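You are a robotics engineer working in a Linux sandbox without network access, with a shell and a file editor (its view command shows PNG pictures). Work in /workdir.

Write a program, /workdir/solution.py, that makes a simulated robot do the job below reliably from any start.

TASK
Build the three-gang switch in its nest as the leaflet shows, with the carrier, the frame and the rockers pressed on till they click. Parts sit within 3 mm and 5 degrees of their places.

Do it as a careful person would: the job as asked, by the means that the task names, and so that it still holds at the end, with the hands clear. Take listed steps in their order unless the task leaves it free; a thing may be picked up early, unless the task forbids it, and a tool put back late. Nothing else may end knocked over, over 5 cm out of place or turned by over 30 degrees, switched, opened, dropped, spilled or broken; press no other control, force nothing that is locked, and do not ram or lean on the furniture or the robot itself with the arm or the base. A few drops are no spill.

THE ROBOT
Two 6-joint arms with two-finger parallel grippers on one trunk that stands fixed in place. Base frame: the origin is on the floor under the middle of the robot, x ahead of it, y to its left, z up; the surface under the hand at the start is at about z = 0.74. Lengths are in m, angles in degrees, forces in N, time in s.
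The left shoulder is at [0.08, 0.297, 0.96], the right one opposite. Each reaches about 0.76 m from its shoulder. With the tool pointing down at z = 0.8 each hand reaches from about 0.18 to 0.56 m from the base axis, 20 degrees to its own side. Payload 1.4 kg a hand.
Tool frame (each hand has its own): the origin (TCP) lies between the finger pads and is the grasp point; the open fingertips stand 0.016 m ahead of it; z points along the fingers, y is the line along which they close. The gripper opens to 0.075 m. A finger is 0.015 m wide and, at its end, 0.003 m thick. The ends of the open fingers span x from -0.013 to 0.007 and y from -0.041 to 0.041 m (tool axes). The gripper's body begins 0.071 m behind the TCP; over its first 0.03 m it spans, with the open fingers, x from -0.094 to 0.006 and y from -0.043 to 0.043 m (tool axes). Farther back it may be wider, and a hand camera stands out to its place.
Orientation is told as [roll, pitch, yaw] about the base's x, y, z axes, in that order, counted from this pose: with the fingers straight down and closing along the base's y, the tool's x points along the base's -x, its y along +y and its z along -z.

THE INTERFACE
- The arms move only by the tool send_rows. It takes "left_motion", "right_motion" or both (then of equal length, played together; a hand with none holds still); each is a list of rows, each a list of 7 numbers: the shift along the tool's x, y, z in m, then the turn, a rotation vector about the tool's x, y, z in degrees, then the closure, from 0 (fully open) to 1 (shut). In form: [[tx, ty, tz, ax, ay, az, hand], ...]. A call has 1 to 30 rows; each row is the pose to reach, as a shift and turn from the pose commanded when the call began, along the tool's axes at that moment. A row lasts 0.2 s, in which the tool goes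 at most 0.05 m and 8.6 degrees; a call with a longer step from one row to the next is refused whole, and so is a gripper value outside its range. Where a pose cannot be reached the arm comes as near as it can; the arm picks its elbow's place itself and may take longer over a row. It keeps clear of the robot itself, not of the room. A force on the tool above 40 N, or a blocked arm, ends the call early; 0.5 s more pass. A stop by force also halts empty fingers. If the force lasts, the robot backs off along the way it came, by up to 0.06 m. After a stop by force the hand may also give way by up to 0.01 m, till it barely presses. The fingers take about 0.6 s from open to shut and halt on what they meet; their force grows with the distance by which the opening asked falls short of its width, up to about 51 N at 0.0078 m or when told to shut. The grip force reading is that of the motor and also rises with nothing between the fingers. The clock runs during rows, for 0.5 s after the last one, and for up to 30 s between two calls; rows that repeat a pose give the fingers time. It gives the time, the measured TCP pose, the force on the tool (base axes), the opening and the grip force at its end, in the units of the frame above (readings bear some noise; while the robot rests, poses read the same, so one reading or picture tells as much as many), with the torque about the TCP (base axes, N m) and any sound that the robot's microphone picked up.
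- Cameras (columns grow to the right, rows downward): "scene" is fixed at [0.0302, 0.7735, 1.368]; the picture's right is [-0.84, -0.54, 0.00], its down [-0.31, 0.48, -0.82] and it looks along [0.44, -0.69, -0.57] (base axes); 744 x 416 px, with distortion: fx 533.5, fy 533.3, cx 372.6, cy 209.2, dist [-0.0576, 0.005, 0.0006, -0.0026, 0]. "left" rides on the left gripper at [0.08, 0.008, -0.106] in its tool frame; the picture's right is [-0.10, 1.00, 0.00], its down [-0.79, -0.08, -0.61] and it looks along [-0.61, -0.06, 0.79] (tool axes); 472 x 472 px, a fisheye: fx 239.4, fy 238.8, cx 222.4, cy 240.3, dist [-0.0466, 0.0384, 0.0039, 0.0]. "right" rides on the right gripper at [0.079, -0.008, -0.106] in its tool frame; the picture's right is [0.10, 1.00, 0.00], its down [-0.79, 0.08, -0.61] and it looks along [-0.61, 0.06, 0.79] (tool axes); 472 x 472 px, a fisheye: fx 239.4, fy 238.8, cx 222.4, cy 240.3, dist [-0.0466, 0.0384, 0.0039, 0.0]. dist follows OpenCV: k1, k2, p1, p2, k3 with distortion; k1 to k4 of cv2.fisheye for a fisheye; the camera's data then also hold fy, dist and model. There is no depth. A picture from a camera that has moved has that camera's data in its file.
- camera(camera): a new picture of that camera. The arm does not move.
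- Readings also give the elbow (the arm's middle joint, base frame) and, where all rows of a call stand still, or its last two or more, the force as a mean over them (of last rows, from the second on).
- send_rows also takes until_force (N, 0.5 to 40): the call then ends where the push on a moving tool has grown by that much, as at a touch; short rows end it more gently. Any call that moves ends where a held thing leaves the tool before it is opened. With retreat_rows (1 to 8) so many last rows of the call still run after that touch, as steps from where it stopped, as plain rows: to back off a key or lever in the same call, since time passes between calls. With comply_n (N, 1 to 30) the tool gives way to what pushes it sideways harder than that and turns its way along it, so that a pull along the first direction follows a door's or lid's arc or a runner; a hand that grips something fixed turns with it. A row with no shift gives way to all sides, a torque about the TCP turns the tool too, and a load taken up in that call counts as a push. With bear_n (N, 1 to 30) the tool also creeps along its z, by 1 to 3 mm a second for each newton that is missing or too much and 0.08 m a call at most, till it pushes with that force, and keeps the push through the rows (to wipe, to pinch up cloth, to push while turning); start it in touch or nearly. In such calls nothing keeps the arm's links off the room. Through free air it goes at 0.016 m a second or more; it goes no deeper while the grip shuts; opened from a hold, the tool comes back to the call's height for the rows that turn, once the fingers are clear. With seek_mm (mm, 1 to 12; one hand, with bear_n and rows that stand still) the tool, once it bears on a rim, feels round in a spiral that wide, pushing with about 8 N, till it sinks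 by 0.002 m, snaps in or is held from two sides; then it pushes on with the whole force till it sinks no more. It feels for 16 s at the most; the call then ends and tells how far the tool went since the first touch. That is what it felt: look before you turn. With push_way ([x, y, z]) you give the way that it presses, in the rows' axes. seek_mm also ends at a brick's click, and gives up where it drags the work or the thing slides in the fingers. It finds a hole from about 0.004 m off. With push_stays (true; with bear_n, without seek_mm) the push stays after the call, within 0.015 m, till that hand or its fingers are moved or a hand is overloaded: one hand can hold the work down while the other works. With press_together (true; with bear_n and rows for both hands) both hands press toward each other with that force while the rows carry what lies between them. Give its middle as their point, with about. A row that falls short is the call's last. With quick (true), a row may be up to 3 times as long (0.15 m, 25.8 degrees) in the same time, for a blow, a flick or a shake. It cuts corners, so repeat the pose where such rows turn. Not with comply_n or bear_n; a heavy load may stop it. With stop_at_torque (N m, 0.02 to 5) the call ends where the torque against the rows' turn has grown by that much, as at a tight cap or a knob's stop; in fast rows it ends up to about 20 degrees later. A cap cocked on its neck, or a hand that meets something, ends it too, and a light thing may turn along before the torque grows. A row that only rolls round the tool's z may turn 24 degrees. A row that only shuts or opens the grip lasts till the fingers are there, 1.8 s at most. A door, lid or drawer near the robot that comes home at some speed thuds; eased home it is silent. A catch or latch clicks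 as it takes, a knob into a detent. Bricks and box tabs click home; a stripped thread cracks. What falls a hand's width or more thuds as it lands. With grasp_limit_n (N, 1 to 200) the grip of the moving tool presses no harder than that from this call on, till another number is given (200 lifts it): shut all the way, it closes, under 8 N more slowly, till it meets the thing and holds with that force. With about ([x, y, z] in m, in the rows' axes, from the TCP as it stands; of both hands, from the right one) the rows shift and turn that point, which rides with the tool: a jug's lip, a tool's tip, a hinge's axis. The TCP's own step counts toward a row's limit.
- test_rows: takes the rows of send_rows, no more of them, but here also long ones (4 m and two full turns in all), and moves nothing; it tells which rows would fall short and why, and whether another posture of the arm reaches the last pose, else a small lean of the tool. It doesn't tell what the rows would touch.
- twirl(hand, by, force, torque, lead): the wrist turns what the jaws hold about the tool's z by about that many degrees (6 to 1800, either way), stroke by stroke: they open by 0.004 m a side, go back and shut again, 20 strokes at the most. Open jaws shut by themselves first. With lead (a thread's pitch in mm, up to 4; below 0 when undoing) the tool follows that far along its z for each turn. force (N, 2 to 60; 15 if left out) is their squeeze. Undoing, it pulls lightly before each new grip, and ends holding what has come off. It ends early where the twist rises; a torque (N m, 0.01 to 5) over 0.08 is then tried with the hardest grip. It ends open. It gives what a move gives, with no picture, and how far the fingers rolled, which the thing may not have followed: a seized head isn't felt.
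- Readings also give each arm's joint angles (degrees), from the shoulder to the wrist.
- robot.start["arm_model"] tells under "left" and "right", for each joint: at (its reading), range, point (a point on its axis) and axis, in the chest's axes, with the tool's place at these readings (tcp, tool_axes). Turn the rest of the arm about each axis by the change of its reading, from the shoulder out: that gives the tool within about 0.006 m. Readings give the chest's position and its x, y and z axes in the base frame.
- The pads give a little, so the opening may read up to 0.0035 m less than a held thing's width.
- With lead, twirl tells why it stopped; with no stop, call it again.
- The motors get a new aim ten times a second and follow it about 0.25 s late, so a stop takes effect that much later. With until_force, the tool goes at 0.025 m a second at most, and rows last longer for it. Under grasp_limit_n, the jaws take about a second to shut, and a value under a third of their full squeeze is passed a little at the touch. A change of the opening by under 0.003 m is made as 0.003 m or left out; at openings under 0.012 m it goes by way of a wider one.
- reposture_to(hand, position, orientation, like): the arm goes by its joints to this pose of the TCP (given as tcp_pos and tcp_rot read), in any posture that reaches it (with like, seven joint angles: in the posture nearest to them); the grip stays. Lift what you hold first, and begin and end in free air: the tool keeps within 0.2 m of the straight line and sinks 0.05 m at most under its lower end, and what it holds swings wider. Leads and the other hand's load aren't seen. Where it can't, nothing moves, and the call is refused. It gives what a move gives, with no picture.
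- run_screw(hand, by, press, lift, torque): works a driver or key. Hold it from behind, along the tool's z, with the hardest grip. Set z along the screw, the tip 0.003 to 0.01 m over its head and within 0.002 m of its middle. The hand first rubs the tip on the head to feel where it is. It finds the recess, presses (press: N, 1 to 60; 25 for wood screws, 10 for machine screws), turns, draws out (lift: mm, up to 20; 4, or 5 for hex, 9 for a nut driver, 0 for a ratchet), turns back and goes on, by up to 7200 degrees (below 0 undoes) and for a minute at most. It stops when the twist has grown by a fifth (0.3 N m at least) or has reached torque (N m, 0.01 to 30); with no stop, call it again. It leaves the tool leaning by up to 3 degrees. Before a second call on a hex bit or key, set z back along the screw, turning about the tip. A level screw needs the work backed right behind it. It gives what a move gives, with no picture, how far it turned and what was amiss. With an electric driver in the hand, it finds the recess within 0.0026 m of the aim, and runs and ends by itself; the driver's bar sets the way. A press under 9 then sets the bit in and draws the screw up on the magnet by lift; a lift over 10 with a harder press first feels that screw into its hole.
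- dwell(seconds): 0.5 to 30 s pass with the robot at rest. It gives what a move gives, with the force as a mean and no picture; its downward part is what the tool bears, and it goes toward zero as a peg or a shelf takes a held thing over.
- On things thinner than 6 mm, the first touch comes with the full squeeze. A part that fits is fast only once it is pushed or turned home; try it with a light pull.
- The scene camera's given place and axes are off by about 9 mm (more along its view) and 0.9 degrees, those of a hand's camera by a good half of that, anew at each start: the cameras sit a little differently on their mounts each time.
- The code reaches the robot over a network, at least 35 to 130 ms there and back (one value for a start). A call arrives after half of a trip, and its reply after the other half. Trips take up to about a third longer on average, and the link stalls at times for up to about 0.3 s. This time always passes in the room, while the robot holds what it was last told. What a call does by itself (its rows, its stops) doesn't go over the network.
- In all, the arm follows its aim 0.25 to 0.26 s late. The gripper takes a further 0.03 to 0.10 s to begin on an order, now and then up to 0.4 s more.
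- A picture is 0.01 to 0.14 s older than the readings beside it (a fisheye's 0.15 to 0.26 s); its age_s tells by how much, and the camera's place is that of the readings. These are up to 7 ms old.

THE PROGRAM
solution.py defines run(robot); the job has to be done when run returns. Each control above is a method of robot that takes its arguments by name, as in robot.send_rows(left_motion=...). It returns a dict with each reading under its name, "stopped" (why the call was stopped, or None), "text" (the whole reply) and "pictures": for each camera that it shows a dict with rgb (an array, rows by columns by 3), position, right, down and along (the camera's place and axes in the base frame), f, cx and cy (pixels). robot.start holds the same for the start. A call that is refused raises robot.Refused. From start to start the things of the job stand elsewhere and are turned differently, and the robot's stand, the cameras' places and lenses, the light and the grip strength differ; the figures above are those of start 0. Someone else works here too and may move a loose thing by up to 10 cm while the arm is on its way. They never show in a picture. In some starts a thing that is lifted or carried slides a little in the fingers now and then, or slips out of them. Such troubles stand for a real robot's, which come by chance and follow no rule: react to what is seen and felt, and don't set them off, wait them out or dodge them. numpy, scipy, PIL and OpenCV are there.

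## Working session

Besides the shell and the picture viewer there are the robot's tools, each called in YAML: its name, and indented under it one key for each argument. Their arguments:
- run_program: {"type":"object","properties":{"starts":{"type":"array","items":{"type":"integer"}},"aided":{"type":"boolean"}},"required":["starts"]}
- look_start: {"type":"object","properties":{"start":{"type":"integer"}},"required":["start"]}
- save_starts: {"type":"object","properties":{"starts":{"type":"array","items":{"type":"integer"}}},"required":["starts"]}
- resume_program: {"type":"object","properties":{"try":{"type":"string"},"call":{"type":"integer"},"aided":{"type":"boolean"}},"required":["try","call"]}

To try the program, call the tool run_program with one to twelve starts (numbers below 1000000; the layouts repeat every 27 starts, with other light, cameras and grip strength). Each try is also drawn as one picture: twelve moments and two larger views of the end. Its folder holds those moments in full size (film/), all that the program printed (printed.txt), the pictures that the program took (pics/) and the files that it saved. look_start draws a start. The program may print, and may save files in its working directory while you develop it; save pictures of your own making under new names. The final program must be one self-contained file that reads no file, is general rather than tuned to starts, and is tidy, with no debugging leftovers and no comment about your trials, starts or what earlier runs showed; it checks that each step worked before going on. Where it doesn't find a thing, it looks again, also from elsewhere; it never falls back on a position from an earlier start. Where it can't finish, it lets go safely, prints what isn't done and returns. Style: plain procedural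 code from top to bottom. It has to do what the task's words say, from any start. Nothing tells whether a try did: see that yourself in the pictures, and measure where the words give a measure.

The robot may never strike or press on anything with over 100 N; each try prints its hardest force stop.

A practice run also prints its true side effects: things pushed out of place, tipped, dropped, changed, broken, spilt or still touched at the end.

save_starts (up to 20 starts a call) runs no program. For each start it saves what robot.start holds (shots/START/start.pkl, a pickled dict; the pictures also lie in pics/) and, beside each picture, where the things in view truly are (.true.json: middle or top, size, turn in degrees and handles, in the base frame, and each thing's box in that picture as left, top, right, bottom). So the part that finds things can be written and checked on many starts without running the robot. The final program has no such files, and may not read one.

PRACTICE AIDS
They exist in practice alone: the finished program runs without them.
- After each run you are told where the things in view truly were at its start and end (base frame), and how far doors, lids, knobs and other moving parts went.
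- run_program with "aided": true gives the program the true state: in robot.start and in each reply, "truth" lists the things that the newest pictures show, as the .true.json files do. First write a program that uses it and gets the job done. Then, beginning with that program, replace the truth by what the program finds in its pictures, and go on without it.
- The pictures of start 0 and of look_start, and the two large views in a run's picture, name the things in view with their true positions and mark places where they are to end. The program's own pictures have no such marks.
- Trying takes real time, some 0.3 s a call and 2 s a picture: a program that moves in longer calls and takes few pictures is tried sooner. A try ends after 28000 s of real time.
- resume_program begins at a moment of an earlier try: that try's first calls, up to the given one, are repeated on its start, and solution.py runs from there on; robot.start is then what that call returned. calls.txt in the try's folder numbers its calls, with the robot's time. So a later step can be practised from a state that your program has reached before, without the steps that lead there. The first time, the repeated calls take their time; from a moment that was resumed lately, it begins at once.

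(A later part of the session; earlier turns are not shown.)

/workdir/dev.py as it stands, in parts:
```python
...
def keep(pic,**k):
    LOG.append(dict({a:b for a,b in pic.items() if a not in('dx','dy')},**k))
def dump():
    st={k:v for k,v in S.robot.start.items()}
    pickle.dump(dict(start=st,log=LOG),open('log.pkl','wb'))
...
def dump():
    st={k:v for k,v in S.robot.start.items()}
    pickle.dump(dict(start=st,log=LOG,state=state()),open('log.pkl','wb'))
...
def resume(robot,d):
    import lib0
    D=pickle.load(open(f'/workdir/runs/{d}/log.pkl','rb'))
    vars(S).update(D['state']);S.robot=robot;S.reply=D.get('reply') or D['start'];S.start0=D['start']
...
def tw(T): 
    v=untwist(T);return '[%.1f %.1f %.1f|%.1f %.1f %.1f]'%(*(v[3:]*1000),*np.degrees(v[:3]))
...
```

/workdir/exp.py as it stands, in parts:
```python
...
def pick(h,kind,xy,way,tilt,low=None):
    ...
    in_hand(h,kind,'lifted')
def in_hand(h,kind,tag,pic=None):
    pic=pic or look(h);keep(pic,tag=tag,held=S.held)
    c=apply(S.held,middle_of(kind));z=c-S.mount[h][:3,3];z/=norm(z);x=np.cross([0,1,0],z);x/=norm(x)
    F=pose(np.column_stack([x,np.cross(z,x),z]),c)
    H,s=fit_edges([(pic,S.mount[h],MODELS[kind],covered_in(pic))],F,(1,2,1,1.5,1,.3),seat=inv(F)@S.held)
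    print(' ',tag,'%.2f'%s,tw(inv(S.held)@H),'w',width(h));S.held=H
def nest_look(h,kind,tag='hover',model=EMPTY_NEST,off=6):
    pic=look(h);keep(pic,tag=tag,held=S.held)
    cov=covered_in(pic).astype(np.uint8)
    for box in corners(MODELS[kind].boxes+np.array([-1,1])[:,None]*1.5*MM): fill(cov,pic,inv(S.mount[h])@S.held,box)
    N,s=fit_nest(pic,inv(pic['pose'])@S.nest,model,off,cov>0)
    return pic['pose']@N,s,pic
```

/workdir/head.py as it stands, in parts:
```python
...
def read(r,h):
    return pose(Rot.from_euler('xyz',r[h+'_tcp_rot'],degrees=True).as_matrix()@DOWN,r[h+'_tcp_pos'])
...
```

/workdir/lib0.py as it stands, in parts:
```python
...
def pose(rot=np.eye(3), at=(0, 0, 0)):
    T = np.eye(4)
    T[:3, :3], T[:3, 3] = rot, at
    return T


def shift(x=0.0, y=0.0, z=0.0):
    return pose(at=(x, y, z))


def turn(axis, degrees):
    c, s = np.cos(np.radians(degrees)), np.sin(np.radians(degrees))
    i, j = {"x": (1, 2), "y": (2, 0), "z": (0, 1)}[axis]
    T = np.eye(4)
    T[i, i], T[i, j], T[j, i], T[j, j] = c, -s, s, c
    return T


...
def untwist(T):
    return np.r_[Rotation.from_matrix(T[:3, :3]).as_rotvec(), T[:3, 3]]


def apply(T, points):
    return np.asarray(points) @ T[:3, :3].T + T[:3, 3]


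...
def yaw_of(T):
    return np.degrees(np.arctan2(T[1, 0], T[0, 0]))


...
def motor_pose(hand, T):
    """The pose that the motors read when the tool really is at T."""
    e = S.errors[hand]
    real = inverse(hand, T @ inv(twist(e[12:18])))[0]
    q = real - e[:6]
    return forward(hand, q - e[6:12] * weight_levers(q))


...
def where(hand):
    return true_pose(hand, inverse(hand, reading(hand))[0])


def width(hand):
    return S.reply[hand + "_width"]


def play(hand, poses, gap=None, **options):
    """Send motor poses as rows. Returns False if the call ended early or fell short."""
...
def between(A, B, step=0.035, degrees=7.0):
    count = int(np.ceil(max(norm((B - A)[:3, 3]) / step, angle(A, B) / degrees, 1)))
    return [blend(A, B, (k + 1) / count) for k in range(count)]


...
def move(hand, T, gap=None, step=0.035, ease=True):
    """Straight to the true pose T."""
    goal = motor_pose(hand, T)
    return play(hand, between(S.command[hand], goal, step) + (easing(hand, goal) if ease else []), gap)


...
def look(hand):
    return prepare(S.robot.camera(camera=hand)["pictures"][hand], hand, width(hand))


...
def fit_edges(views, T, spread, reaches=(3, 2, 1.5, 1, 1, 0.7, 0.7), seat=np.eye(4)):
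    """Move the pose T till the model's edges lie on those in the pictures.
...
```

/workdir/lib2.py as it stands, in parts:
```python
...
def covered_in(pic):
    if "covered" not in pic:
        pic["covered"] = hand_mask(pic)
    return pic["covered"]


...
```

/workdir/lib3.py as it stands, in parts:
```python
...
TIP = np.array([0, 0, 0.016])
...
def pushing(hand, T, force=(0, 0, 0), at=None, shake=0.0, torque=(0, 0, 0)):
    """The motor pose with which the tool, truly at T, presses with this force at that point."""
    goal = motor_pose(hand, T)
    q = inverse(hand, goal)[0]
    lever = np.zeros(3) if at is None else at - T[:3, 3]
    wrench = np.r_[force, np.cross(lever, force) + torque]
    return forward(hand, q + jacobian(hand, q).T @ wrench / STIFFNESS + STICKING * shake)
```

View /workdir/v/a.png

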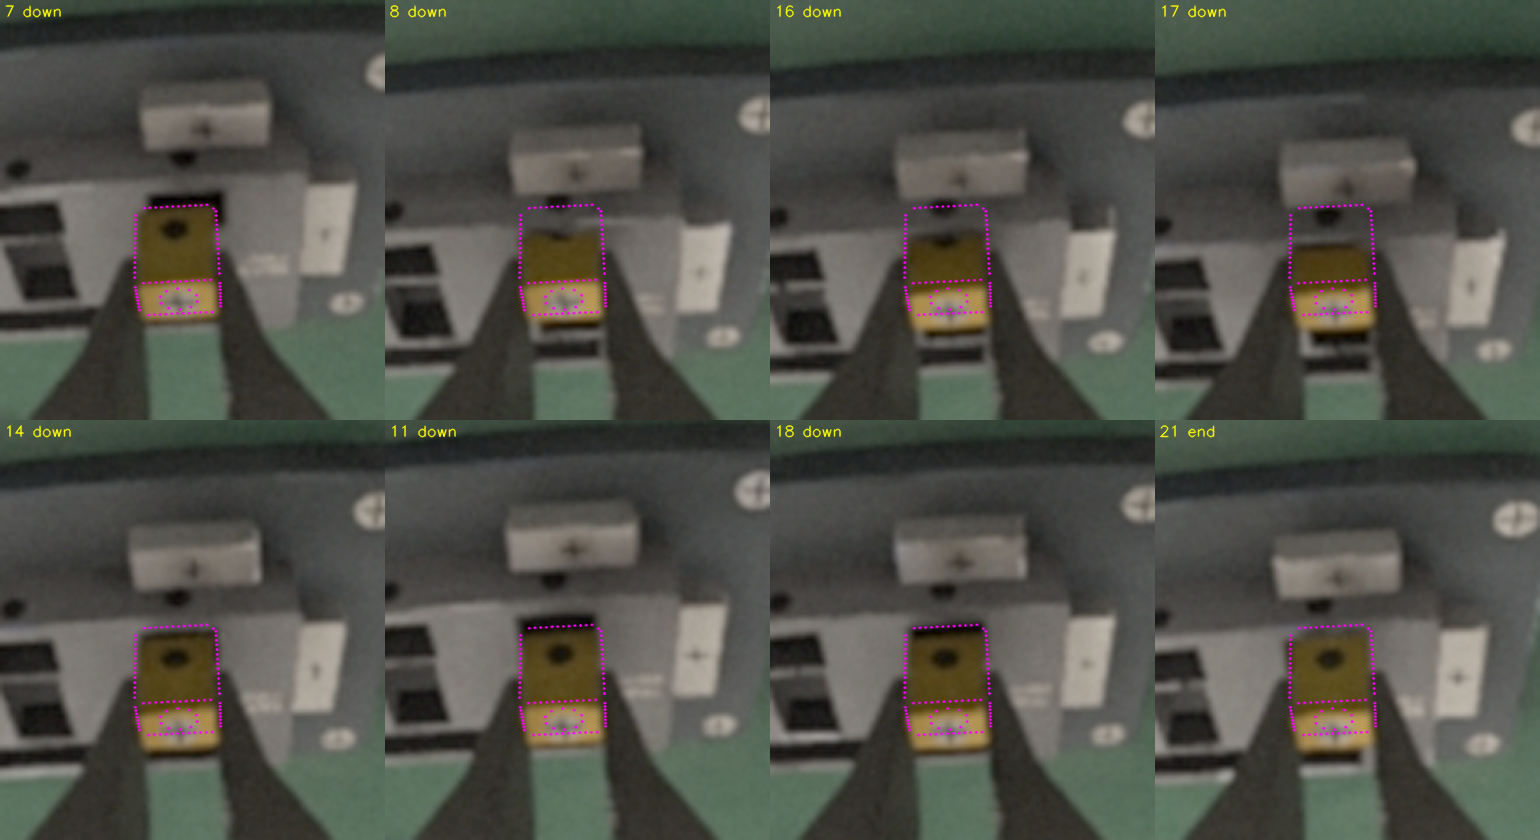

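```bash
cd /workdir && python - <<'E'
s=open('exp.py').read()
old=s[s.index('def in_hand'):s.index('def nest_look')]
new='''def in_hand(h,kind,tag,pic=None,quiet=False):
    pic=pic or look(h)
    c=TIP.copy();z=c-S.mount[h][:3,3];z/=norm(z);x=np.cross([0,1,0],z);x/=norm(x)
    F=pose(np.column_stack([x,np.cross(z,x),z]),c)
    s,H=max(((*fit_edges([(pic,S.mount[h],MODELS[kind],covered_in(pic))],F@turn('y',a),(1,5,1,1.5,1,.3),seat=inv(F)@S.held)[::-1],) for a in(0,-8,8)),key=lambda r:r[0])
    if not quiet: print(' ',tag,'%.2f'%s,tw(inv(S.held)@H),'w',width(h))
    S.held=H;keep(pic,tag=tag,held=S.held);return s
'''
open('exp.py','w').write(s.replace(old,new))
E
cat > solution.py <<'E'
import sys;sys.path.insert(0,'/workdir')
from exp import *
def run(robot):
  try:
    resume(robot,'011_start18');h='left';kind='terminal';xy=(.488,.363)
    for tilt,low in((22,10.5),(22,5),(22,1.5),(0,6),(45,8)):
        pick(h,kind,xy,90,tilt,low)
        P=where(h)@S.held;B=shift(*xy,TABLE)@turn('z',yaw_of(P));H0=S.held.copy()
        for sg in(1,-1):
            U=B@shift(y=-5*MM*sg,z=-MM)@turn('x',15*sg)@shift(y=5*MM*sg);at=apply(B,(0,-5*MM*sg,0))
            H1=S.held.copy();T=U@inv(H1);move(h,shift(z=.006)@T,ease=False);move(h,T,step=.002);out=[]
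            for f in(2,4,7,11):
                play(h,between(S.command[h],pushing(h,T,(0,0,-f),at),.005)+[pushing(h,T,(0,0,-f),at)]*2)
                s=in_hand(h,kind,'press',quiet=True);out.append('%d: %.1f'%(f,np.degrees(untwist(inv(H1)@S.held)[0])))
            print('tilt',tilt,'low',low,'side',sg,out,tw(inv(H1)@S.held),'%.2f'%s)
            play(h,between(S.command[h],motor_pose(h,T),.01));move(h,shift(z=.01)@T,ease=False)
        T=B@inv(S.held);move(h,shift(z=.004)@T,ease=False);move(h,T,step=.002);play(h,[S.command[h]]*2,.03);move(h,shift(z=.04)@T,ease=False)
  finally: dump()
E
```

```text
(no output)
```

resume_program:
  try: "011_start18"
  call: 70

```text
start 18: the program ran to its end; ended at 464 s after 214 calls; force stops 0; side effects: none; picture: runs/016_start18/film.png
truly, at the start (base frame, m): common bar middle [0.498, 0.199, 0.749], turned 39.0 degrees; neon lamp block middle [0.425, 0.092, 0.749], turned -15.0 degrees; screw terminal middle [0.488, 0.373, 0.749], turned 169.0 degrees; seesaw contact middle [0.352, -0.023, 0.749], turned 143.0 degrees; plunger toggle middle [0.65, -0.013, 0.753], turned 17.0 degrees; screw terminal middle [0.541, 0.411, 0.749], turned -100.0 degrees; seesaw contact middle [0.613, 0.186, 0.749], turned -31.0 degrees; plunger toggle middle [0.387, -0.088, 0.753], turned -50.0 degrees; screw terminal middle [0.588, -0.064, 0.749], turned -15.0 degrees; seesaw contact middle [0.439, 0.272, 0.749], turned 119.0 degrees; plunger toggle middle [0.625, -0.279, 0.753], turned -160.0 degrees; toggle carrier middle [0.399, 0.18, 0.749], turned -85.0 degrees; gold frame middle [0.512, -0.213, 0.744], turned -140.0 degrees; white rocker middle [0.376, 0.021, 0.746], turned -89.0 degrees; white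 rocker middle [0.739, -0.214, 0.746], turned -38.0 degrees; white rocker middle [0.531, -0.107, 0.746], turned 128.0 degrees
truly, at the end (base frame, m): common bar middle [0.498, 0.199, 0.749], turned 39.0 degrees; neon lamp block middle [0.425, 0.092, 0.749], turned -15.0 degrees; screw terminal middle [0.484, 0.38, 0.749], turned 168.0 degrees; seesaw contact middle [0.352, -0.023, 0.749], turned 143.0 degrees; plunger toggle middle [0.65, -0.013, 0.753], turned 17.0 degrees; screw terminal middle [0.541, 0.411, 0.749], turned -100.0 degrees; seesaw contact middle [0.613, 0.186, 0.749], turned -31.0 degrees; plunger toggle middle [0.387, -0.088, 0.753], turned -50.0 degrees; screw terminal middle [0.588, -0.064, 0.749], turned -15.0 degrees; seesaw contact middle [0.439, 0.272, 0.749], turned 119.0 degrees; plunger toggle middle [0.625, -0.279, 0.753], turned -160.0 degrees; toggle carrier middle [0.399, 0.18, 0.749], turned -85.0 degrees; gold frame middle [0.512, -0.213, 0.744], turned -140.0 degrees; white rocker middle [0.376, 0.021, 0.746], turned -89.0 degrees; white rocker middle [0.739, -0.214, 0.746], turned -38.0 degrees; white rocker middle [0.531, -0.107, 0.746], turned 128.0 degrees
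terminal close 0.72 0.83 pre 0.85 [-0.3 -0.7 0.0|-0.0 0.0 -2.4]
 at 0.85 [-1.0 -1.4 0.1|0.0 0.1 -0.2] grip off [0.6 1.4 0.1|-0.1 -0.0 0.1]
 shut 0.79 [1.7 1.8 0.1|-0.4 0.3 1.3] w 0.0126 58.1 in hand vs plan [-0.3 0.3 -1.2|-0.4 0.4 1.2]
  lifted 0.72 [0.1 -0.1 -0.1|-0.0 -0.2 -0.2] w 0.0126
tilt 22 low 10.5 side 1 ['2: -0.6', '4: -0.3', '7: -0.6', '11: -0.8'] [-0.1 -0.2 0.2|-0.8 0.0 -0.5] 0.70
tilt 22 low 10.5 side -1 ['2: 0.3', '4: 0.4', '7: 0.5', '11: 0.3'] [-0.1 -0.0 0.2|0.3 0.0 -0.3] 0.74
terminal close 0.73 0.69 pre 0.87 [-0.1 -3.1 0.0|-0.0 0.0 -6.0]
 at 0.84 [-0.2 -1.1 0.0|0.0 0.0 -1.3] grip off [0.9 1.1 -0.2|0.1 -0.3 1.4]
 shut 0.75 [0.6 -0.3 0.1|-0.2 0.6 -0.2] w 0.0129 58.0 in hand vs plan [-0.3 -1.3 0.2|-0.3 0.9 -1.6]
  lifted 0.70 [-0.1 -0.1 -0.3|0.7 0.1 0.0] w 0.0129
tilt 22 low 5 side 1 ['2: -0.7', '4: -0.4', '7: -0.5', '11: -1.3'] [-0.1 -0.3 0.2|-1.3 -0.1 0.2] 0.63
tilt 22 low 5 side -1 ['2: -3.1', '4: -1.7', '7: -1.4', '11: -1.3'] [0.1 -0.2 0.3|-1.3 -0.3 0.2] 0.69
terminal close 0.73 0.68 pre 0.85 [-0.2 -3.0 0.0|-0.0 0.0 -7.8]
 at 0.86 [-0.4 -1.2 0.1|0.0 0.1 0.1] grip off [0.1 1.6 -1.0|-0.0 -0.1 0.0]
 shut 0.75 [0.1 -0.5 0.1|0.1 0.1 -0.0] w 0.0133 58.1 in hand vs plan [-0.2 -1.7 1.1|0.1 0.2 -0.1]
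  lifted 0.77 [-0.1 -0.1 -0.2|0.9 -0.1 0.1] w 0.0133
tilt 22 low 1.5 side 1 ['2: -1.2', '4: -1.3', '7: 0.3', '11: -1.0'] [0.0 -0.3 0.1|-1.0 -0.3 0.1] 0.63
tilt 22 low 1.5 side -1 ['2: 0.3', '4: 0.5', '7: 0.4', '11: 0.4'] [0.1 -0.2 0.1|0.4 -0.2 0.2] 0.71
terminal close 0.75 0.67 pre 0.89 [0.3 -1.8 0.0|0.0 0.0 -5.1]
 at 0.85 [-1.1 -1.4 0.1|-0.0 0.0 -0.7] grip off [0.6 1.5 0.3|0.1 -0.1 1.0]
 shut 0.76 [0.3 0.6 0.1|0.9 0.1 -0.2] w 0.0129 58.2 in hand vs plan [-0.1 -0.3 -0.6|0.8 0.1 -1.1]
  lifted 0.71 [-0.0 0.7 0.2|4.4 -0.0 0.2] w 0.0129
tilt 0 low 6 side 1 ['2: -5.9', '4: -5.4', '7: -5.2', '11: -4.9'] [-0.0 -1.2 -0.1|-4.9 -0.1 -0.1] 0.70
tilt 0 low 6 side -1 ['2: -5.2', '4: -6.1', '7: -4.9', '11: 1.5'] [0.0 0.3 0.0|1.5 -0.2 0.4] 0.66
terminal close 0.70 0.73 pre 0.78 [-0.1 -2.8 -0.0|0.0 0.0 -1.9]
 at 0.75 [-0.1 -2.2 -0.2|0.1 -0.1 -3.6] grip off [-0.3 2.0 0.2|-0.1 0.2 3.4]
 shut 0.73 [0.0 -0.0 0.1|1.9 -0.5 0.8] w 0.0126 58.1 in hand vs plan [0.2 -2.2 -0.3|2.0 -0.8 -2.7]
  lifted 0.69 [-0.4 1.5 -0.2|6.5 -0.1 -0.0] w 0.0126
tilt 45 low 8 side 1 ['2: -19.1', '4: -18.4', '7: -19.8', '11: -21.0'] [0.1 -5.0 0.2|-21.0 -0.2 0.1] 0.69
tilt 45 low 8 side -1 ['2: 2.2', '4: 2.7', '7: 1.3', '11: 0.8'] [-0.0 0.5 0.2|0.8 0.3 0.0] 0.72
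```

```bash
cd /workdir && ls && wc -l lib0.py lib1.py lib2.py lib3.py exp.py dev.py
```

```text
__pycache__
an1.py
an2.py
an3.py
cam.py
dev.py
dimfit.pkl
dims.py
dims2.py
dims3.py
dimviews.pkl
edge.py
exp.py
fing.py
head.py
kin.py
kinba.py
lay.py
lib0.py
lib1.py
lib2.py
lib3.py
mont.py
nest27.pkl
nestba.py
pics
runs
shots
show.py
solution.py
start0
t1.py
t2.py
t3.py
t4.py
t5.py
t6.py
t7.py
t8.py
t9.py
v
  520 lib0.py
  179 lib1.py
  153 lib2.py
   52 lib3.py
   33 exp.py
   63 dev.py
 1000 total
```

```bash
cd /workdir && cat lib0.py
```

```text
import itertools
from types import SimpleNamespace

import cv2
import numpy as np
from numpy.linalg import inv, norm
from scipy.optimize import least_squares
from scipy.spatial.transform import Rotation

MM = 0.001
TABLE = 0.74
HANDS = ("left", "right")
SIDE = {"left": 1, "right": -1}
DOWN = np.diag([-1.0, 1.0, -1.0])
OPEN = 0.075

# What the program has found out so far; run() fills it.
S = SimpleNamespace()


# ---------------------------------------------------------------- poses

def pose(rot=np.eye(3), at=(0, 0, 0)):
    T = np.eye(4)
    T[:3, :3], T[:3, 3] = rot, at
    return T


def shift(x=0.0, y=0.0, z=0.0):
    return pose(at=(x, y, z))


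def turn(axis, degrees):
    c, s = np.cos(np.radians(degrees)), np.sin(np.radians(degrees))
    i, j = {"x": (1, 2), "y": (2, 0), "z": (0, 1)}[axis]
    T = np.eye(4)
    T[i, i], T[i, j], T[j, i], T[j, j] = c, -s, s, c
    return T


def twist(v):
    """The pose for a rotation vector (radians) followed by a shift."""
    return pose(cv2.Rodrigues(np.array(v[:3], float))[0], v[3:6])


def untwist(T):
    return np.r_[Rotation.from_matrix(T[:3, :3]).as_rotvec(), T[:3, 3]]


def apply(T, points):
    return np.asarray(points) @ T[:3, :3].T + T[:3, 3]


def angle(A, B):
    return np.degrees(np.arccos(np.clip((np.trace(A[:3, :3].T @ B[:3, :3]) - 1) / 2, -1, 1)))


def blend(A, B, share):
    return A @ twist(untwist(inv(A) @ B) * share)


def aimed(at, heading=0.0, tilt=0.0):
    """A tool pose whose fingers lean out by tilt towards heading."""
    return shift(*at) @ turn("z", heading) @ turn("y", -tilt) @ pose(DOWN)


def yaw_of(T):
    return np.degrees(np.arctan2(T[1, 0], T[0, 0]))


# ---------------------------------------------------------------- the arms

UPPER_ARM, FOREARM, ELBOW_BEND = 0.264, 0.2522, np.radians(13.76)
WRIST, HAND_LENGTH, HAND_OFFSET, SHOULDER_OFFSET = 0.074, 0.1665, 0.0437, 0.02
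JOINT_LOW = np.radians([-140, -80, 10, -86, 6, -115])
JOINT_HIGH = np.radians([165, 114, 170, 86, 174, 115])
STICKING = np.radians([0.35, 0.85, 0.8, 0.5, 0.35, 0.45])


def arm_base(hand):
    return np.array([0.06, 0.3 * SIDE[hand], 0.96])


def forward(hand, q):
    side, up = SIDE[hand], np.array([0, 0, 1.0])
    out = np.array([np.cos(q[0]), -side * np.sin(q[0]), 0])
    across = np.array([-out[1], out[0], 0])
    slope, pitch = q[1] + q[2] - ELBOW_BEND, np.pi - q[1] - q[2] - q[3]
    down, ahead = out * np.sin(pitch) - up * np.cos(pitch), out * np.cos(pitch) + up * np.sin(pitch)
    wrist = (arm_base(hand) + WRIST * down
             + out * (SHOULDER_OFFSET + UPPER_ARM * np.sin(q[1]) + FOREARM * np.sin(slope))
             + up * (UPPER_ARM * np.cos(q[1]) + FOREARM * np.cos(slope)))
    z = down * np.sin(q[4]) - side * across * np.cos(q[4])
    beside = across * np.sin(q[4]) + side * down * np.cos(q[4])
    x = -ahead * np.cos(q[5]) - side * beside * np.sin(q[5])
    y = beside * np.cos(q[5]) - side * ahead * np.sin(q[5])
    return pose(np.column_stack([x, y, z]), wrist + HAND_OFFSET * x + HAND_LENGTH * z)


def inverse(hand, T):
    """Joint angles for one or many tool poses, and the length the arm has to spare."""
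    side = SIDE[hand]
    x, y, z = T[..., :3, 0], T[..., :3, 1], T[..., :3, 2]
    wrist = T[..., :3, 3] - HAND_OFFSET * x - HAND_LENGTH * z - arm_base(hand)
    swing = np.arctan2(wrist[..., 1], wrist[..., 0])
    c, s = np.cos(swing), np.sin(swing)
    pitch = np.arctan2(z[..., 0] * c + z[..., 1] * s, -z[..., 2])
    lean = np.arcsin(np.clip(z[..., 1] * c - z[..., 0] * s, -1, 1))
    far = np.hypot(wrist[..., 0], wrist[..., 1]) - SHOULDER_OFFSET - WRIST * np.sin(pitch)
    high = wrist[..., 2] + WRIST * np.cos(pitch)
    span = np.hypot(far, high)
    bend = np.arccos(np.clip((span ** 2 - UPPER_ARM ** 2 - FOREARM ** 2) / (2 * UPPER_ARM * FOREARM), -1, 1))
    shoulder = np.arctan2(far, high) - np.arctan2(FOREARM * np.sin(bend), UPPER_ARM + FOREARM * np.cos(bend))
    ahead = np.stack([c * np.cos(pitch), s * np.cos(pitch), np.sin(pitch)], -1)
    roll = np.arctan2((y * ahead).sum(-1), -(x * ahead).sum(-1))
    elbow = bend + ELBOW_BEND
    q = [-side * swing, shoulder, elbow, np.pi - pitch - shoulder - elbow, np.pi / 2 + side * lean, -side * roll]
    return np.stack(q, -1), UPPER_ARM + FOREARM - span


def reachable(hand, T, spare=0.006):
    q, left_over = inverse(hand, T)
    return (left_over > spare) & (q > JOINT_LOW).all(-1) & (q < JOINT_HIGH).all(-1)


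def weight_levers(q):
    """How hard gravity pulls on each joint, in shares of its pull on the stretched arm."""
    pitch = np.pi - q[1] - q[2] - q[3]
    hand = np.sin(pitch) * (0.4 + 0.6 * np.sin(q[4]))
    forearm = 0.8 * np.sin(q[1] + q[2] - ELBOW_BEND) + 0.2 * hand
    return np.array([0, 0.55 * np.sin(q[1]) + 0.45 * forearm, forearm, hand, -np.cos(pitch) * np.cos(q[4]), 0])


def true_pose(hand, q, errors=None):
    """Where the tool really is when the motors read q: offsets, sag and the tool's seat."""
    e = S.errors[hand] if errors is None else errors
    return forward(hand, q + e[:6] + e[6:12] * weight_levers(q)) @ twist(e[12:18])


def motor_pose(hand, T):
    """The pose that the motors read when the tool really is at T."""
    e = S.errors[hand]
    real = inverse(hand, T @ inv(twist(e[12:18])))[0]
    q = real - e[:6]
    return forward(hand, q - e[6:12] * weight_levers(q))


def reading(hand, reply=None):
    reply = reply or S.reply
    rot = Rotation.from_euler("xyz", reply[hand + "_tcp_rot"], degrees=True).as_matrix()
    return pose(rot @ DOWN, reply[hand + "_tcp_pos"])


def where(hand):
    return true_pose(hand, inverse(hand, reading(hand))[0])


def width(hand):
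    return S.reply[hand + "_width"]


def play(hand, poses, gap=None, **options):
    """Send motor poses as rows. Returns False if the call ended early or fell short."""
    if gap is not None:
        S.gap[hand] = gap
    closure = float(np.clip(1 - S.gap[hand] / OPEN, 0, 1))
    for first in range(0, len(poses), 30):
        batch, back = poses[first:first + 30], inv(S.command[hand])
        steps = [untwist(back @ T) for T in batch]
        rows = [[*map(float, v[3:]), *map(float, np.degrees(v[:3])), closure] for v in steps]
        S.reply = S.robot.send_rows(**{hand + "_motion": rows}, **options)
        S.command[hand] = batch[-1]
        if S.reply["stopped"] or "out of reach" in S.reply["text"]:
            S.command[hand] = reading(hand)
            return False
    return True


def between(A, B, step=0.035, degrees=7.0):
    count = int(np.ceil(max(norm((B - A)[:3, 3]) / step, angle(A, B) / degrees, 1)))
    return [blend(A, B, (k + 1) / count) for k in range(count)]


def shaken(hand, poses, strengths):
    """The same poses with the joints rocked to and fro, which frees them of their friction."""
    return [forward(hand, inverse(hand, T)[0] + STICKING * strength * (-1) ** k)
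            for k, (T, strength) in enumerate(zip(poses, strengths))]


def easing(hand, T, rows=14):
    return shaken(hand, [T] * rows, np.linspace(1.45, 0.3, rows)) + [T]


def swing(hand, A, B):
    """Motor poses from A to B with all joints turning evenly."""
    qa, qb = inverse(hand, A)[0], inverse(hand, B)[0]
    count = int(np.ceil(np.degrees(np.abs(qb - qa).max()) / 6)) + 1
    poses = [A]
    for k in range(count):
        poses += between(poses[-1], forward(hand, qa + (qb - qa) * (k + 1) / count), 0.045, 8.2)
    return poses[1:]


def move(hand, T, gap=None, step=0.035, ease=True):
    """Straight to the true pose T."""
    goal = motor_pose(hand, T)
    return play(hand, between(S.command[hand], goal, step) + (easing(hand, goal) if ease else []), gap)


def settle(hand, T, within=0.6 * MM, tries=5, gap=None):
    """Come to rest at the true pose T, as nearly as the joints' friction allows."""
    for _ in range(tries):
        if not move(hand, T, gap, step=0.01):
            return False
        S.command[hand] = blend(S.command[hand], reading(hand), 0.35)
        if norm((where(hand) - T)[:3, 3] * [1, 1, 0.5]) < within:
            break
    return True


# ---------------------------------------------------------------- pictures

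def project(pic, points):
    """Pixels of points given in the fisheye camera's frame."""
    k, off = pic["dist"], np.hypot(points[..., 0], points[..., 1]) + 1e-12
    t = np.arctan2(off, points[..., 2])
    t2 = t * t
    scale = t * (1 + t2 * (k[0] + t2 * (k[1] + t2 * (k[2] + t2 * k[3])))) / off
    return np.stack([pic["cx"] + pic["f"] * scale * points[..., 0],
                     pic["cy"] + pic["fy"] * scale * points[..., 1]], -1)


def rays(pic, pixels):
    k = pic["dist"]
    x, y = (pixels[..., 0] - pic["cx"]) / pic["f"], (pixels[..., 1] - pic["cy"]) / pic["fy"]
    off = np.hypot(x, y) + 1e-12
    grid = np.linspace(0, 1.6, 800)
    t = np.interp(off, grid * (1 + k[0] * grid ** 2 + k[1] * grid ** 4 + k[2] * grid ** 6 + k[3] * grid ** 8), grid)
    return np.stack([np.sin(t) * x / off, np.sin(t) * y / off, np.cos(t)], -1)


def given_pose(pic):
    u, _, v = np.linalg.svd(np.column_stack([pic["right"], pic["down"], pic["along"]]))
    return pose(u @ v, pic["position"])


def prepare(pic, hand, gap):
    """Add to a picture the joint angles, the camera's true pose and the colour gradients."""
    pic = dict(pic, hand=hand, gap=gap)
    pic["q"] = inverse(hand, given_pose(pic) @ inv(S.given_mount[hand]))[0]
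    pic["pose"] = true_pose(hand, pic["q"]) @ S.mount[hand]
    rgb = cv2.GaussianBlur(pic["rgb"].astype(np.float32), (0, 0), 0.6)
    tones = np.dstack([rgb.mean(2), 2 * (rgb[..., 0] - rgb[..., 1]), 1.5 * (rgb[..., 2] - rgb[..., 1])])
    pic["dx"], pic["dy"] = cv2.Scharr(tones, -1, 1, 0) / 32, cv2.Scharr(tones, -1, 0, 1) / 32
    return pic


def look(hand):
    return prepare(S.robot.camera(camera=hand)["pictures"][hand], hand, width(hand))


def in_view(pic, pixels, margin=4):
    size = np.array(pic["rgb"].shape[1::-1])
    return ((pixels > margin) & (pixels < size - 1 - margin)).all(-1) & (
        norm(pixels - [pic["cx"], pic["cy"]], axis=-1) < 1.02 * pic["f"] - margin)


def lookup(image, pixels):
    at = np.clip(np.rint(pixels).astype(int), 0, np.array(image.shape[1::-1]) - 1)
    return image[at[..., 1], at[..., 0]]


# ---------------------------------------------------------------- edge models

def rectangle(x, y, z, length, depth, inside=0):
    """Four edges; inside is +1 where the inside is brighter, -1 where darker, 0 if either."""
    corners = [(x + a * length / 2, y + b * depth / 2, z) for a, b in ((-1, -1), (1, -1), (1, 1), (-1, 1))]
    return [(corners[k], corners[(k + 1) % 4], inside) for k in range(4)]


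def circle(x, y, z, radius, inside=0):
    corners = [(x + 1.05 * radius * np.cos(a), y + 1.05 * radius * np.sin(a), z) for a in np.arange(10) * np.pi / 5]
    return [(corners[k], corners[(k + 1) % 10], inside) for k in range(10)]


def box_edges(x, y, low, high, length, depth):
    top, foot = rectangle(x, y, high, length, depth), rectangle(x, y, low, length, depth)
    return top + foot + [(a[0], b[0], 0) for a, b in zip(top, foot)]


def spans(boxes):
    """Lowest and highest corners of boxes given in mm as (x, y, low, high, length, depth)."""
    return np.array([[(x - length / 2, y - depth / 2, low), (x + length / 2, y + depth / 2, high)]
                     for x, y, low, high, length, depth in boxes], float).reshape(-1, 2, 3) * MM


def edge_model(edges, boxes=(), step=1.5):
    """Points along edges, and the boxes that may hide them; from mm."""
    points, ways, signs = [np.zeros((0, 3))], [np.zeros((0, 3))], []
    for a, b, sign in edges:
        a, b = np.array(a, float), np.array(b, float)
        length = norm(b - a)
        count = max(1, round((length - 2) / step))
        share = 0.5 + ((np.arange(count) + 0.5) / count - 0.5) * max(length - 2, 0) / length
        points.append(a + share[:, None] * (b - a))
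        ways.append(np.tile((b - a) / length, (count, 1)))
        signs += [sign] * count
    return SimpleNamespace(points=np.vstack(points) * MM, ways=np.vstack(ways), signs=np.array(signs, int),
                           faces=np.zeros((len(signs), 2, 3)), bevels=np.zeros(len(signs)), boxes=spans(boxes))


def picked(model, which):
    return SimpleNamespace(**{name: value if name == "boxes" else value[which] for name, value in vars(model).items()})


def joined(models):
    return SimpleNamespace(**{name: np.concatenate([getattr(m, name) for m in models]) for name in vars(models[0])})


def inside(points, boxes, margin=0.0):
    return ((points[..., None, :] > boxes[:, 0] - margin) & (points[..., None, :] < boxes[:, 1] + margin)).all(-1).any(-1)


def solid(layers, marks=(), step=1.2):
    """The edge model of a body made of layers, each some boxes and the bevel of their outer edges."""
    body, models = spans([box for boxes, _ in layers for box in boxes]), [edge_model(marks, (), step)]
    for boxes, bevel in layers:
        for box in boxes:
            model = edge_model(box_edges(*box), [box], step)
            across = np.sign(model.points - model.boxes[0].mean(0))[:, None] * np.eye(3)
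            model.faces = across[np.abs(model.ways) < 0.5].reshape(-1, 2, 3)
            filled = [inside(model.points + 1e-4 * (a * model.faces[:, 0] + b * model.faces[:, 1]), body)
                      for a, b in ((1, 1), (1, -1), (-1, 1))]
            outer = (np.abs(model.points) > np.abs(spans(boxes)).max((0, 1)) - 1e-6)[:, :2].any(1)
            model.bevels = bevel * MM * outer
            end = np.abs((model.points - model.boxes[0].mean(0)) * model.ways).sum(1) + model.bevels
            whole = end < np.abs((model.boxes[0, 1] - model.boxes[0, 0]) * model.ways).sum(1) / 2
            models.append(picked(model, ~np.any(filled, axis=0) & whole))
    return joined(models)


def outline(model, eye):
    """Where the edges show from this eye, bevels allowed for, and how sharp they look."""
    facing = np.einsum("nij,nj->ni", model.faces, eye - model.points)
    crease = (facing > 0).all(1)
    first = np.where(crease, 0.5, (facing[:, 0] > 0) == (facing.sum(1) > 0))[:, None]
    cut = first * model.faces[:, 0] + (1 - first) * model.faces[:, 1]
    sharp = np.where(crease, 0.5 / (1 + (model.bevels / (0.6 * MM)) ** 2), 1.0)
    return model.points - cut * model.bevels[:, None], sharp


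def hidden(points, eye, boxes):
    """Which points the boxes hide from the eye."""
    way = (eye - points + 1e-10)[:, None]
    a, b = (boxes[:, 0] + 2e-5 - points[:, None]) / way, (boxes[:, 1] - 2e-5 - points[:, None]) / way
    return (np.maximum(np.minimum(a, b).max(2), 0) < np.minimum(np.maximum(a, b).min(2), 1)).any(1)


def edge_pixels(pic, T, points, ways):
    """Pixels and outward normals of edge points; T takes them to the camera's frame."""
    pixels = project(pic, apply(T, points))
    along = project(pic, apply(T, points + ways * 1e-4)) - pixels
    along /= norm(along, axis=1, keepdims=True) + 1e-12
    return pixels, np.column_stack([along[:, 1], -along[:, 0]])


def match_edges(pic, T, model, reach, covered=None):
    """Find in the picture the edge nearest to each visible model point."""
    points, sharp = outline(model, inv(T)[:3, 3])
    pixels, normals = edge_pixels(pic, T, points, model.ways)
    seen = in_view(pic, pixels) & ~hidden(model.points, inv(T)[:3, 3], model.boxes)
    if covered is not None:
        seen &= ~lookup(covered, pixels)
    pixels, normals, signs = pixels[seen], normals[seen], model.signs[seen, None]
    if not seen.any():
        return points[seen], pixels, normals, np.zeros(0), np.zeros(0)
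    offsets = np.arange(-np.ceil(2.5 * reach + 1), np.ceil(2.5 * reach + 1) + 0.1, 0.5)
    at = (pixels[:, None] + offsets[:, None] * normals[:, None]).astype(np.float32)
    slope = (cv2.remap(pic["dx"], at, None, cv2.INTER_CUBIC) * normals[:, None, :1]
             + cv2.remap(pic["dy"], at, None, cv2.INTER_CUBIC) * normals[:, None, 1:])
    strength = np.where(signs == 0, norm(slope, axis=2), np.maximum(0, slope[..., 0] * signs))
    peaks = (strength[:, 1:-1] >= strength[:, :-2]) & (strength[:, 1:-1] > strength[:, 2:])
    merit = peaks * np.sqrt(strength[:, 1:-1]) * np.exp(-0.5 * (offsets[1:-1] / (1.5 * reach)) ** 2)
    row, k = np.arange(len(pixels)), merit.argmax(1) + 1
    before, peak, after = strength[row, k - 1], strength[row, k], strength[row, k + 1]
    off = offsets[k] + np.clip(0.25 * (before - after) / np.minimum(before - 2 * peak + after, -1e-6), -0.5, 0.5)
    weights = (merit.max(1) > 0) * peak ** 2 / (peak ** 2 + 16) * np.exp(-0.5 * (off / reach) ** 2)
    return points[seen], pixels + normals * off[:, None], normals, weights * sharp[seen], sharp[seen]


def fit_edges(views, T, spread, reaches=(3, 2, 1.5, 1, 1, 0.7, 0.7), seat=np.eye(4)):
    """Move the pose T till the model's edges lie on those in the pictures.

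    views holds (picture, camera pose, model, covered pixels). spread says how far T may be
    off about (degrees) and along (mm) its own axes; the model sits at seat in T.
    Returns the model's pose and the share of its edges found.
    """
    scale, v, score = np.r_[np.radians(spread[:3]), np.array(spread[3:]) * MM], np.zeros(6), 0.0
    for reach in reaches:
        normal, side, found = np.eye(6), v.copy(), np.zeros(2)
        for pic, camera, model, covered in views:
            start = inv(camera) @ T
            points, pixels, normals, weights, worth = match_edges(pic, start @ twist(v * scale) @ seat, model, reach, covered)
            misses = [((project(pic, apply(start @ twist((v + d) * scale) @ seat, points)) - pixels) * normals).sum(1)
                      for d in np.vstack([np.zeros(6), np.eye(6) * 1e-3])]
            slopes = (np.array(misses[1:]) - misses[0]) / 1e-3
            normal += (slopes * weights) @ slopes.T
            side += (slopes * weights) @ misses[0]
            found += weights.sum(), worth.sum()
        v -= np.linalg.solve(normal, side)
        score = found[0] / max(found[1], 10)
    return T @ twist(v * scale) @ seat, score


def search_edges(pic, T, model, pixels_off, yaws=(0,), scales=(1,), covered=None):
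    """The pose near T (model to camera) whose edges fit best, over shifts, turns and distances."""
    slope = cv2.GaussianBlur(np.dstack([pic["dx"][..., 0], pic["dy"][..., 0]]), (0, 0), 1.2)
    slope /= norm(slope, axis=2, keepdims=True) + 4
    if covered is not None:
        slope[covered] = 0
    pad = 2 * pixels_off + 1
    slope = np.pad(slope, ((pad, pad), (pad, pad), (0, 0)))
    seen = ~hidden(model.points, inv(T)[:3, 3], model.boxes)
    seen &= np.cumsum(seen) % max(1, seen.sum() // 200) == 0
    best = (-np.inf, T, np.zeros(2))
    for yaw, scale in itertools.product(yaws, scales):
        tried = T @ turn("z", yaw)
        tried[:3, 3] *= scale
        pixels, normals = edge_pixels(pic, tried, model.points[seen], model.ways[seen])
        corners = np.clip(np.rint(pixels).astype(int) + pad - pixels_off, 0, np.array(slope.shape[1::-1]) - pad)
        votes = np.zeros((pad, pad), np.float32)
        for (u, v), normal, sign in zip(corners, normals.astype(np.float32), model.signs[seen]):
            vote = slope[v:v + pad, u:u + pad] @ normal
            votes += vote * sign if sign else 0.6 * np.abs(vote)
        if votes.max() > best[0]:
            best = (votes.max(), tried, np.array(np.unravel_index(votes.argmax(), votes.shape))[::-1] - pixels_off)
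    _, T, off = best
    middle = project(pic, T[:3, 3])
    return twist(np.r_[np.cross(rays(pic, middle), rays(pic, middle + off)), 0, 0, 0]) @ T


# ---------------------------------------------------------------- the fingers

def finger_model(gap):
    """The fingers' outline as their own camera sees it, in the tool's frame."""
    edges = []
    for side in (-1, 1):
        for a, b in (((6.8, 2.6, 15), (6.8, 5.6, -2)), ((7, 6.3, -9), (7, 16.1, -33)),
                     ((-11, -0.1, 14), (-41.6, 1.55, -22)), ((7, -0.3, 16), (7, 2.7, 16))):
            edges.append((*[(x, side * (gap / MM / 2 + y), z) for x, y, z in (a, b)], 0))
    model = edge_model(edges, step=1.5)
    return picked(model, np.repeat(np.arange(len(model.points)), np.where(model.points[:, 2] > 15.9 * MM, 4, 1)))


def fill(mask, pic, T, corners, value=1):
    """Paint the outline of a convex body with these corners."""
    pairs = np.array(list(itertools.combinations(range(len(corners)), 2)))
    share = np.linspace(0, 1, 5)[:, None, None]
    points = (corners[pairs[:, 0]] * share + corners[pairs[:, 1]] * (1 - share)).reshape(-1, 3)
    outline = cv2.convexHull(np.rint(project(pic, apply(T, points)) * 8).astype(np.int32))
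    cv2.fillConvexPoly(mask, outline, value, cv2.LINE_8, 3)


def finger_pieces(gap):
    """Each finger as convex pieces, in the tool's frame."""
    levels = [(16, -6.5, 0, 2.5), (-6, -25, 0, 6.3), (-45, -60, 0, 22), (-62, -94, 0, 24)]
    return [np.array([(x, side * (gap / MM / 2 + y), z) for z, back, inner, outer in pair
                      for x, y in ((7, inner), (7, outer), (back, inner), (back, inner + 2.5))]) * MM
            for side in (-1, 1) for pair in zip(levels, levels[1:])]


def hand_mask(pic, margin=2):
    """The pixels that the hand itself covers."""
    mask, T = np.zeros(pic["rgb"].shape[:2], np.uint8), inv(S.mount[pic["hand"]])
    for piece in finger_pieces(pic["gap"]):
        fill(mask, pic, T, piece)
    mask[int(project(pic, apply(T, [0.007, 0, -0.05]))[1]):] = 1
    return cv2.dilate(mask, np.ones((2 * margin + 1,) * 2, np.uint8)) > 0


# ---------------------------------------------------------------- the nest
# Its frame: origin in the middle of the housing's top, x along it towards the lamp, y towards the bar.

PITCH = 30
FIXTURE_EDGES = [edge for a in (-1, 1) for edge in rectangle(a * 57.5, 0, -6.6, 9.5, 29.6, 1) + [
    edge for b in (-1, 1) for edge in rectangle(a * 34, b * 31.45, -6.6, 21.7, 9.7, 1)
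    + circle(a * 66.8, b * 37.8, -13.3, 4.1, 1)]]
HOUSING_EDGES = (rectangle(0, 0, 0, 104, 52, 1) + rectangle(0, 17.95, 0, 72.3, 9.1, -1)
                 + rectangle(44.45, 0.25, 0, 8.4, 14.4, -1)
                 + [edge for x in (-PITCH, 0, PITCH) for edge in
                    rectangle(x, 0.4, 0, 12.4, 20.55, -1) + rectangle(x, -17.35, 0, 14.4, 10.1, -1)])
HOUSING_BOX = (0, 0, -14, 0, 104, 52)
EMPTY_NEST = edge_model(FIXTURE_EDGES + HOUSING_EDGES, [HOUSING_BOX], 2)


def start_up(robot):
    S.robot, S.reply = robot, robot.start
    S.command = {hand: reading(hand) for hand in HANDS}
    S.gap = {hand: OPEN for hand in HANDS}
    S.errors = {hand: np.zeros(18) for hand in HANDS}
    S.gains = {hand: np.ones(3, np.float32) for hand in HANDS}
    S.given_mount, S.mount, S.sightings, S.nest = {}, {}, [], None
    for hand in HANDS:
        model = robot.start["arm_model"][hand]
        u, _, v = np.linalg.svd(np.array(model["tool_axes"]).T)
        tool = pose(u @ v, robot.start[hand + "_tcp_pos"])
        S.given_mount[hand] = S.mount[hand] = inv(tool) @ given_pose(robot.start["pictures"][hand])


def fit_mount(hand, pics):
    """Where the camera really sits on the hand, from the fingers' outline at several openings."""
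    best = (0, None)
    for along in (-0.012, -0.006, 0, 0.006, 0.012):
        T = shift(z=along) @ inv(S.given_mount[hand])
        T = search_edges(pics[0], T, finger_model(pics[0]["gap"]), 22)
        T = pose(inv(S.given_mount[hand])[:3, :3], T[:3, 3])
        T, score = fit_edges([(pic, np.eye(4), finger_model(pic["gap"]), None) for pic in pics], T,
                             [0.4, 0.4, 0.4, 10, 10, 10], (4, 3, 3, 2, 2, 1.5, 1, 1, 0.7, 0.7))
        best = max(best, (score, inv(T)), key=lambda found: found[0])
    return best
```

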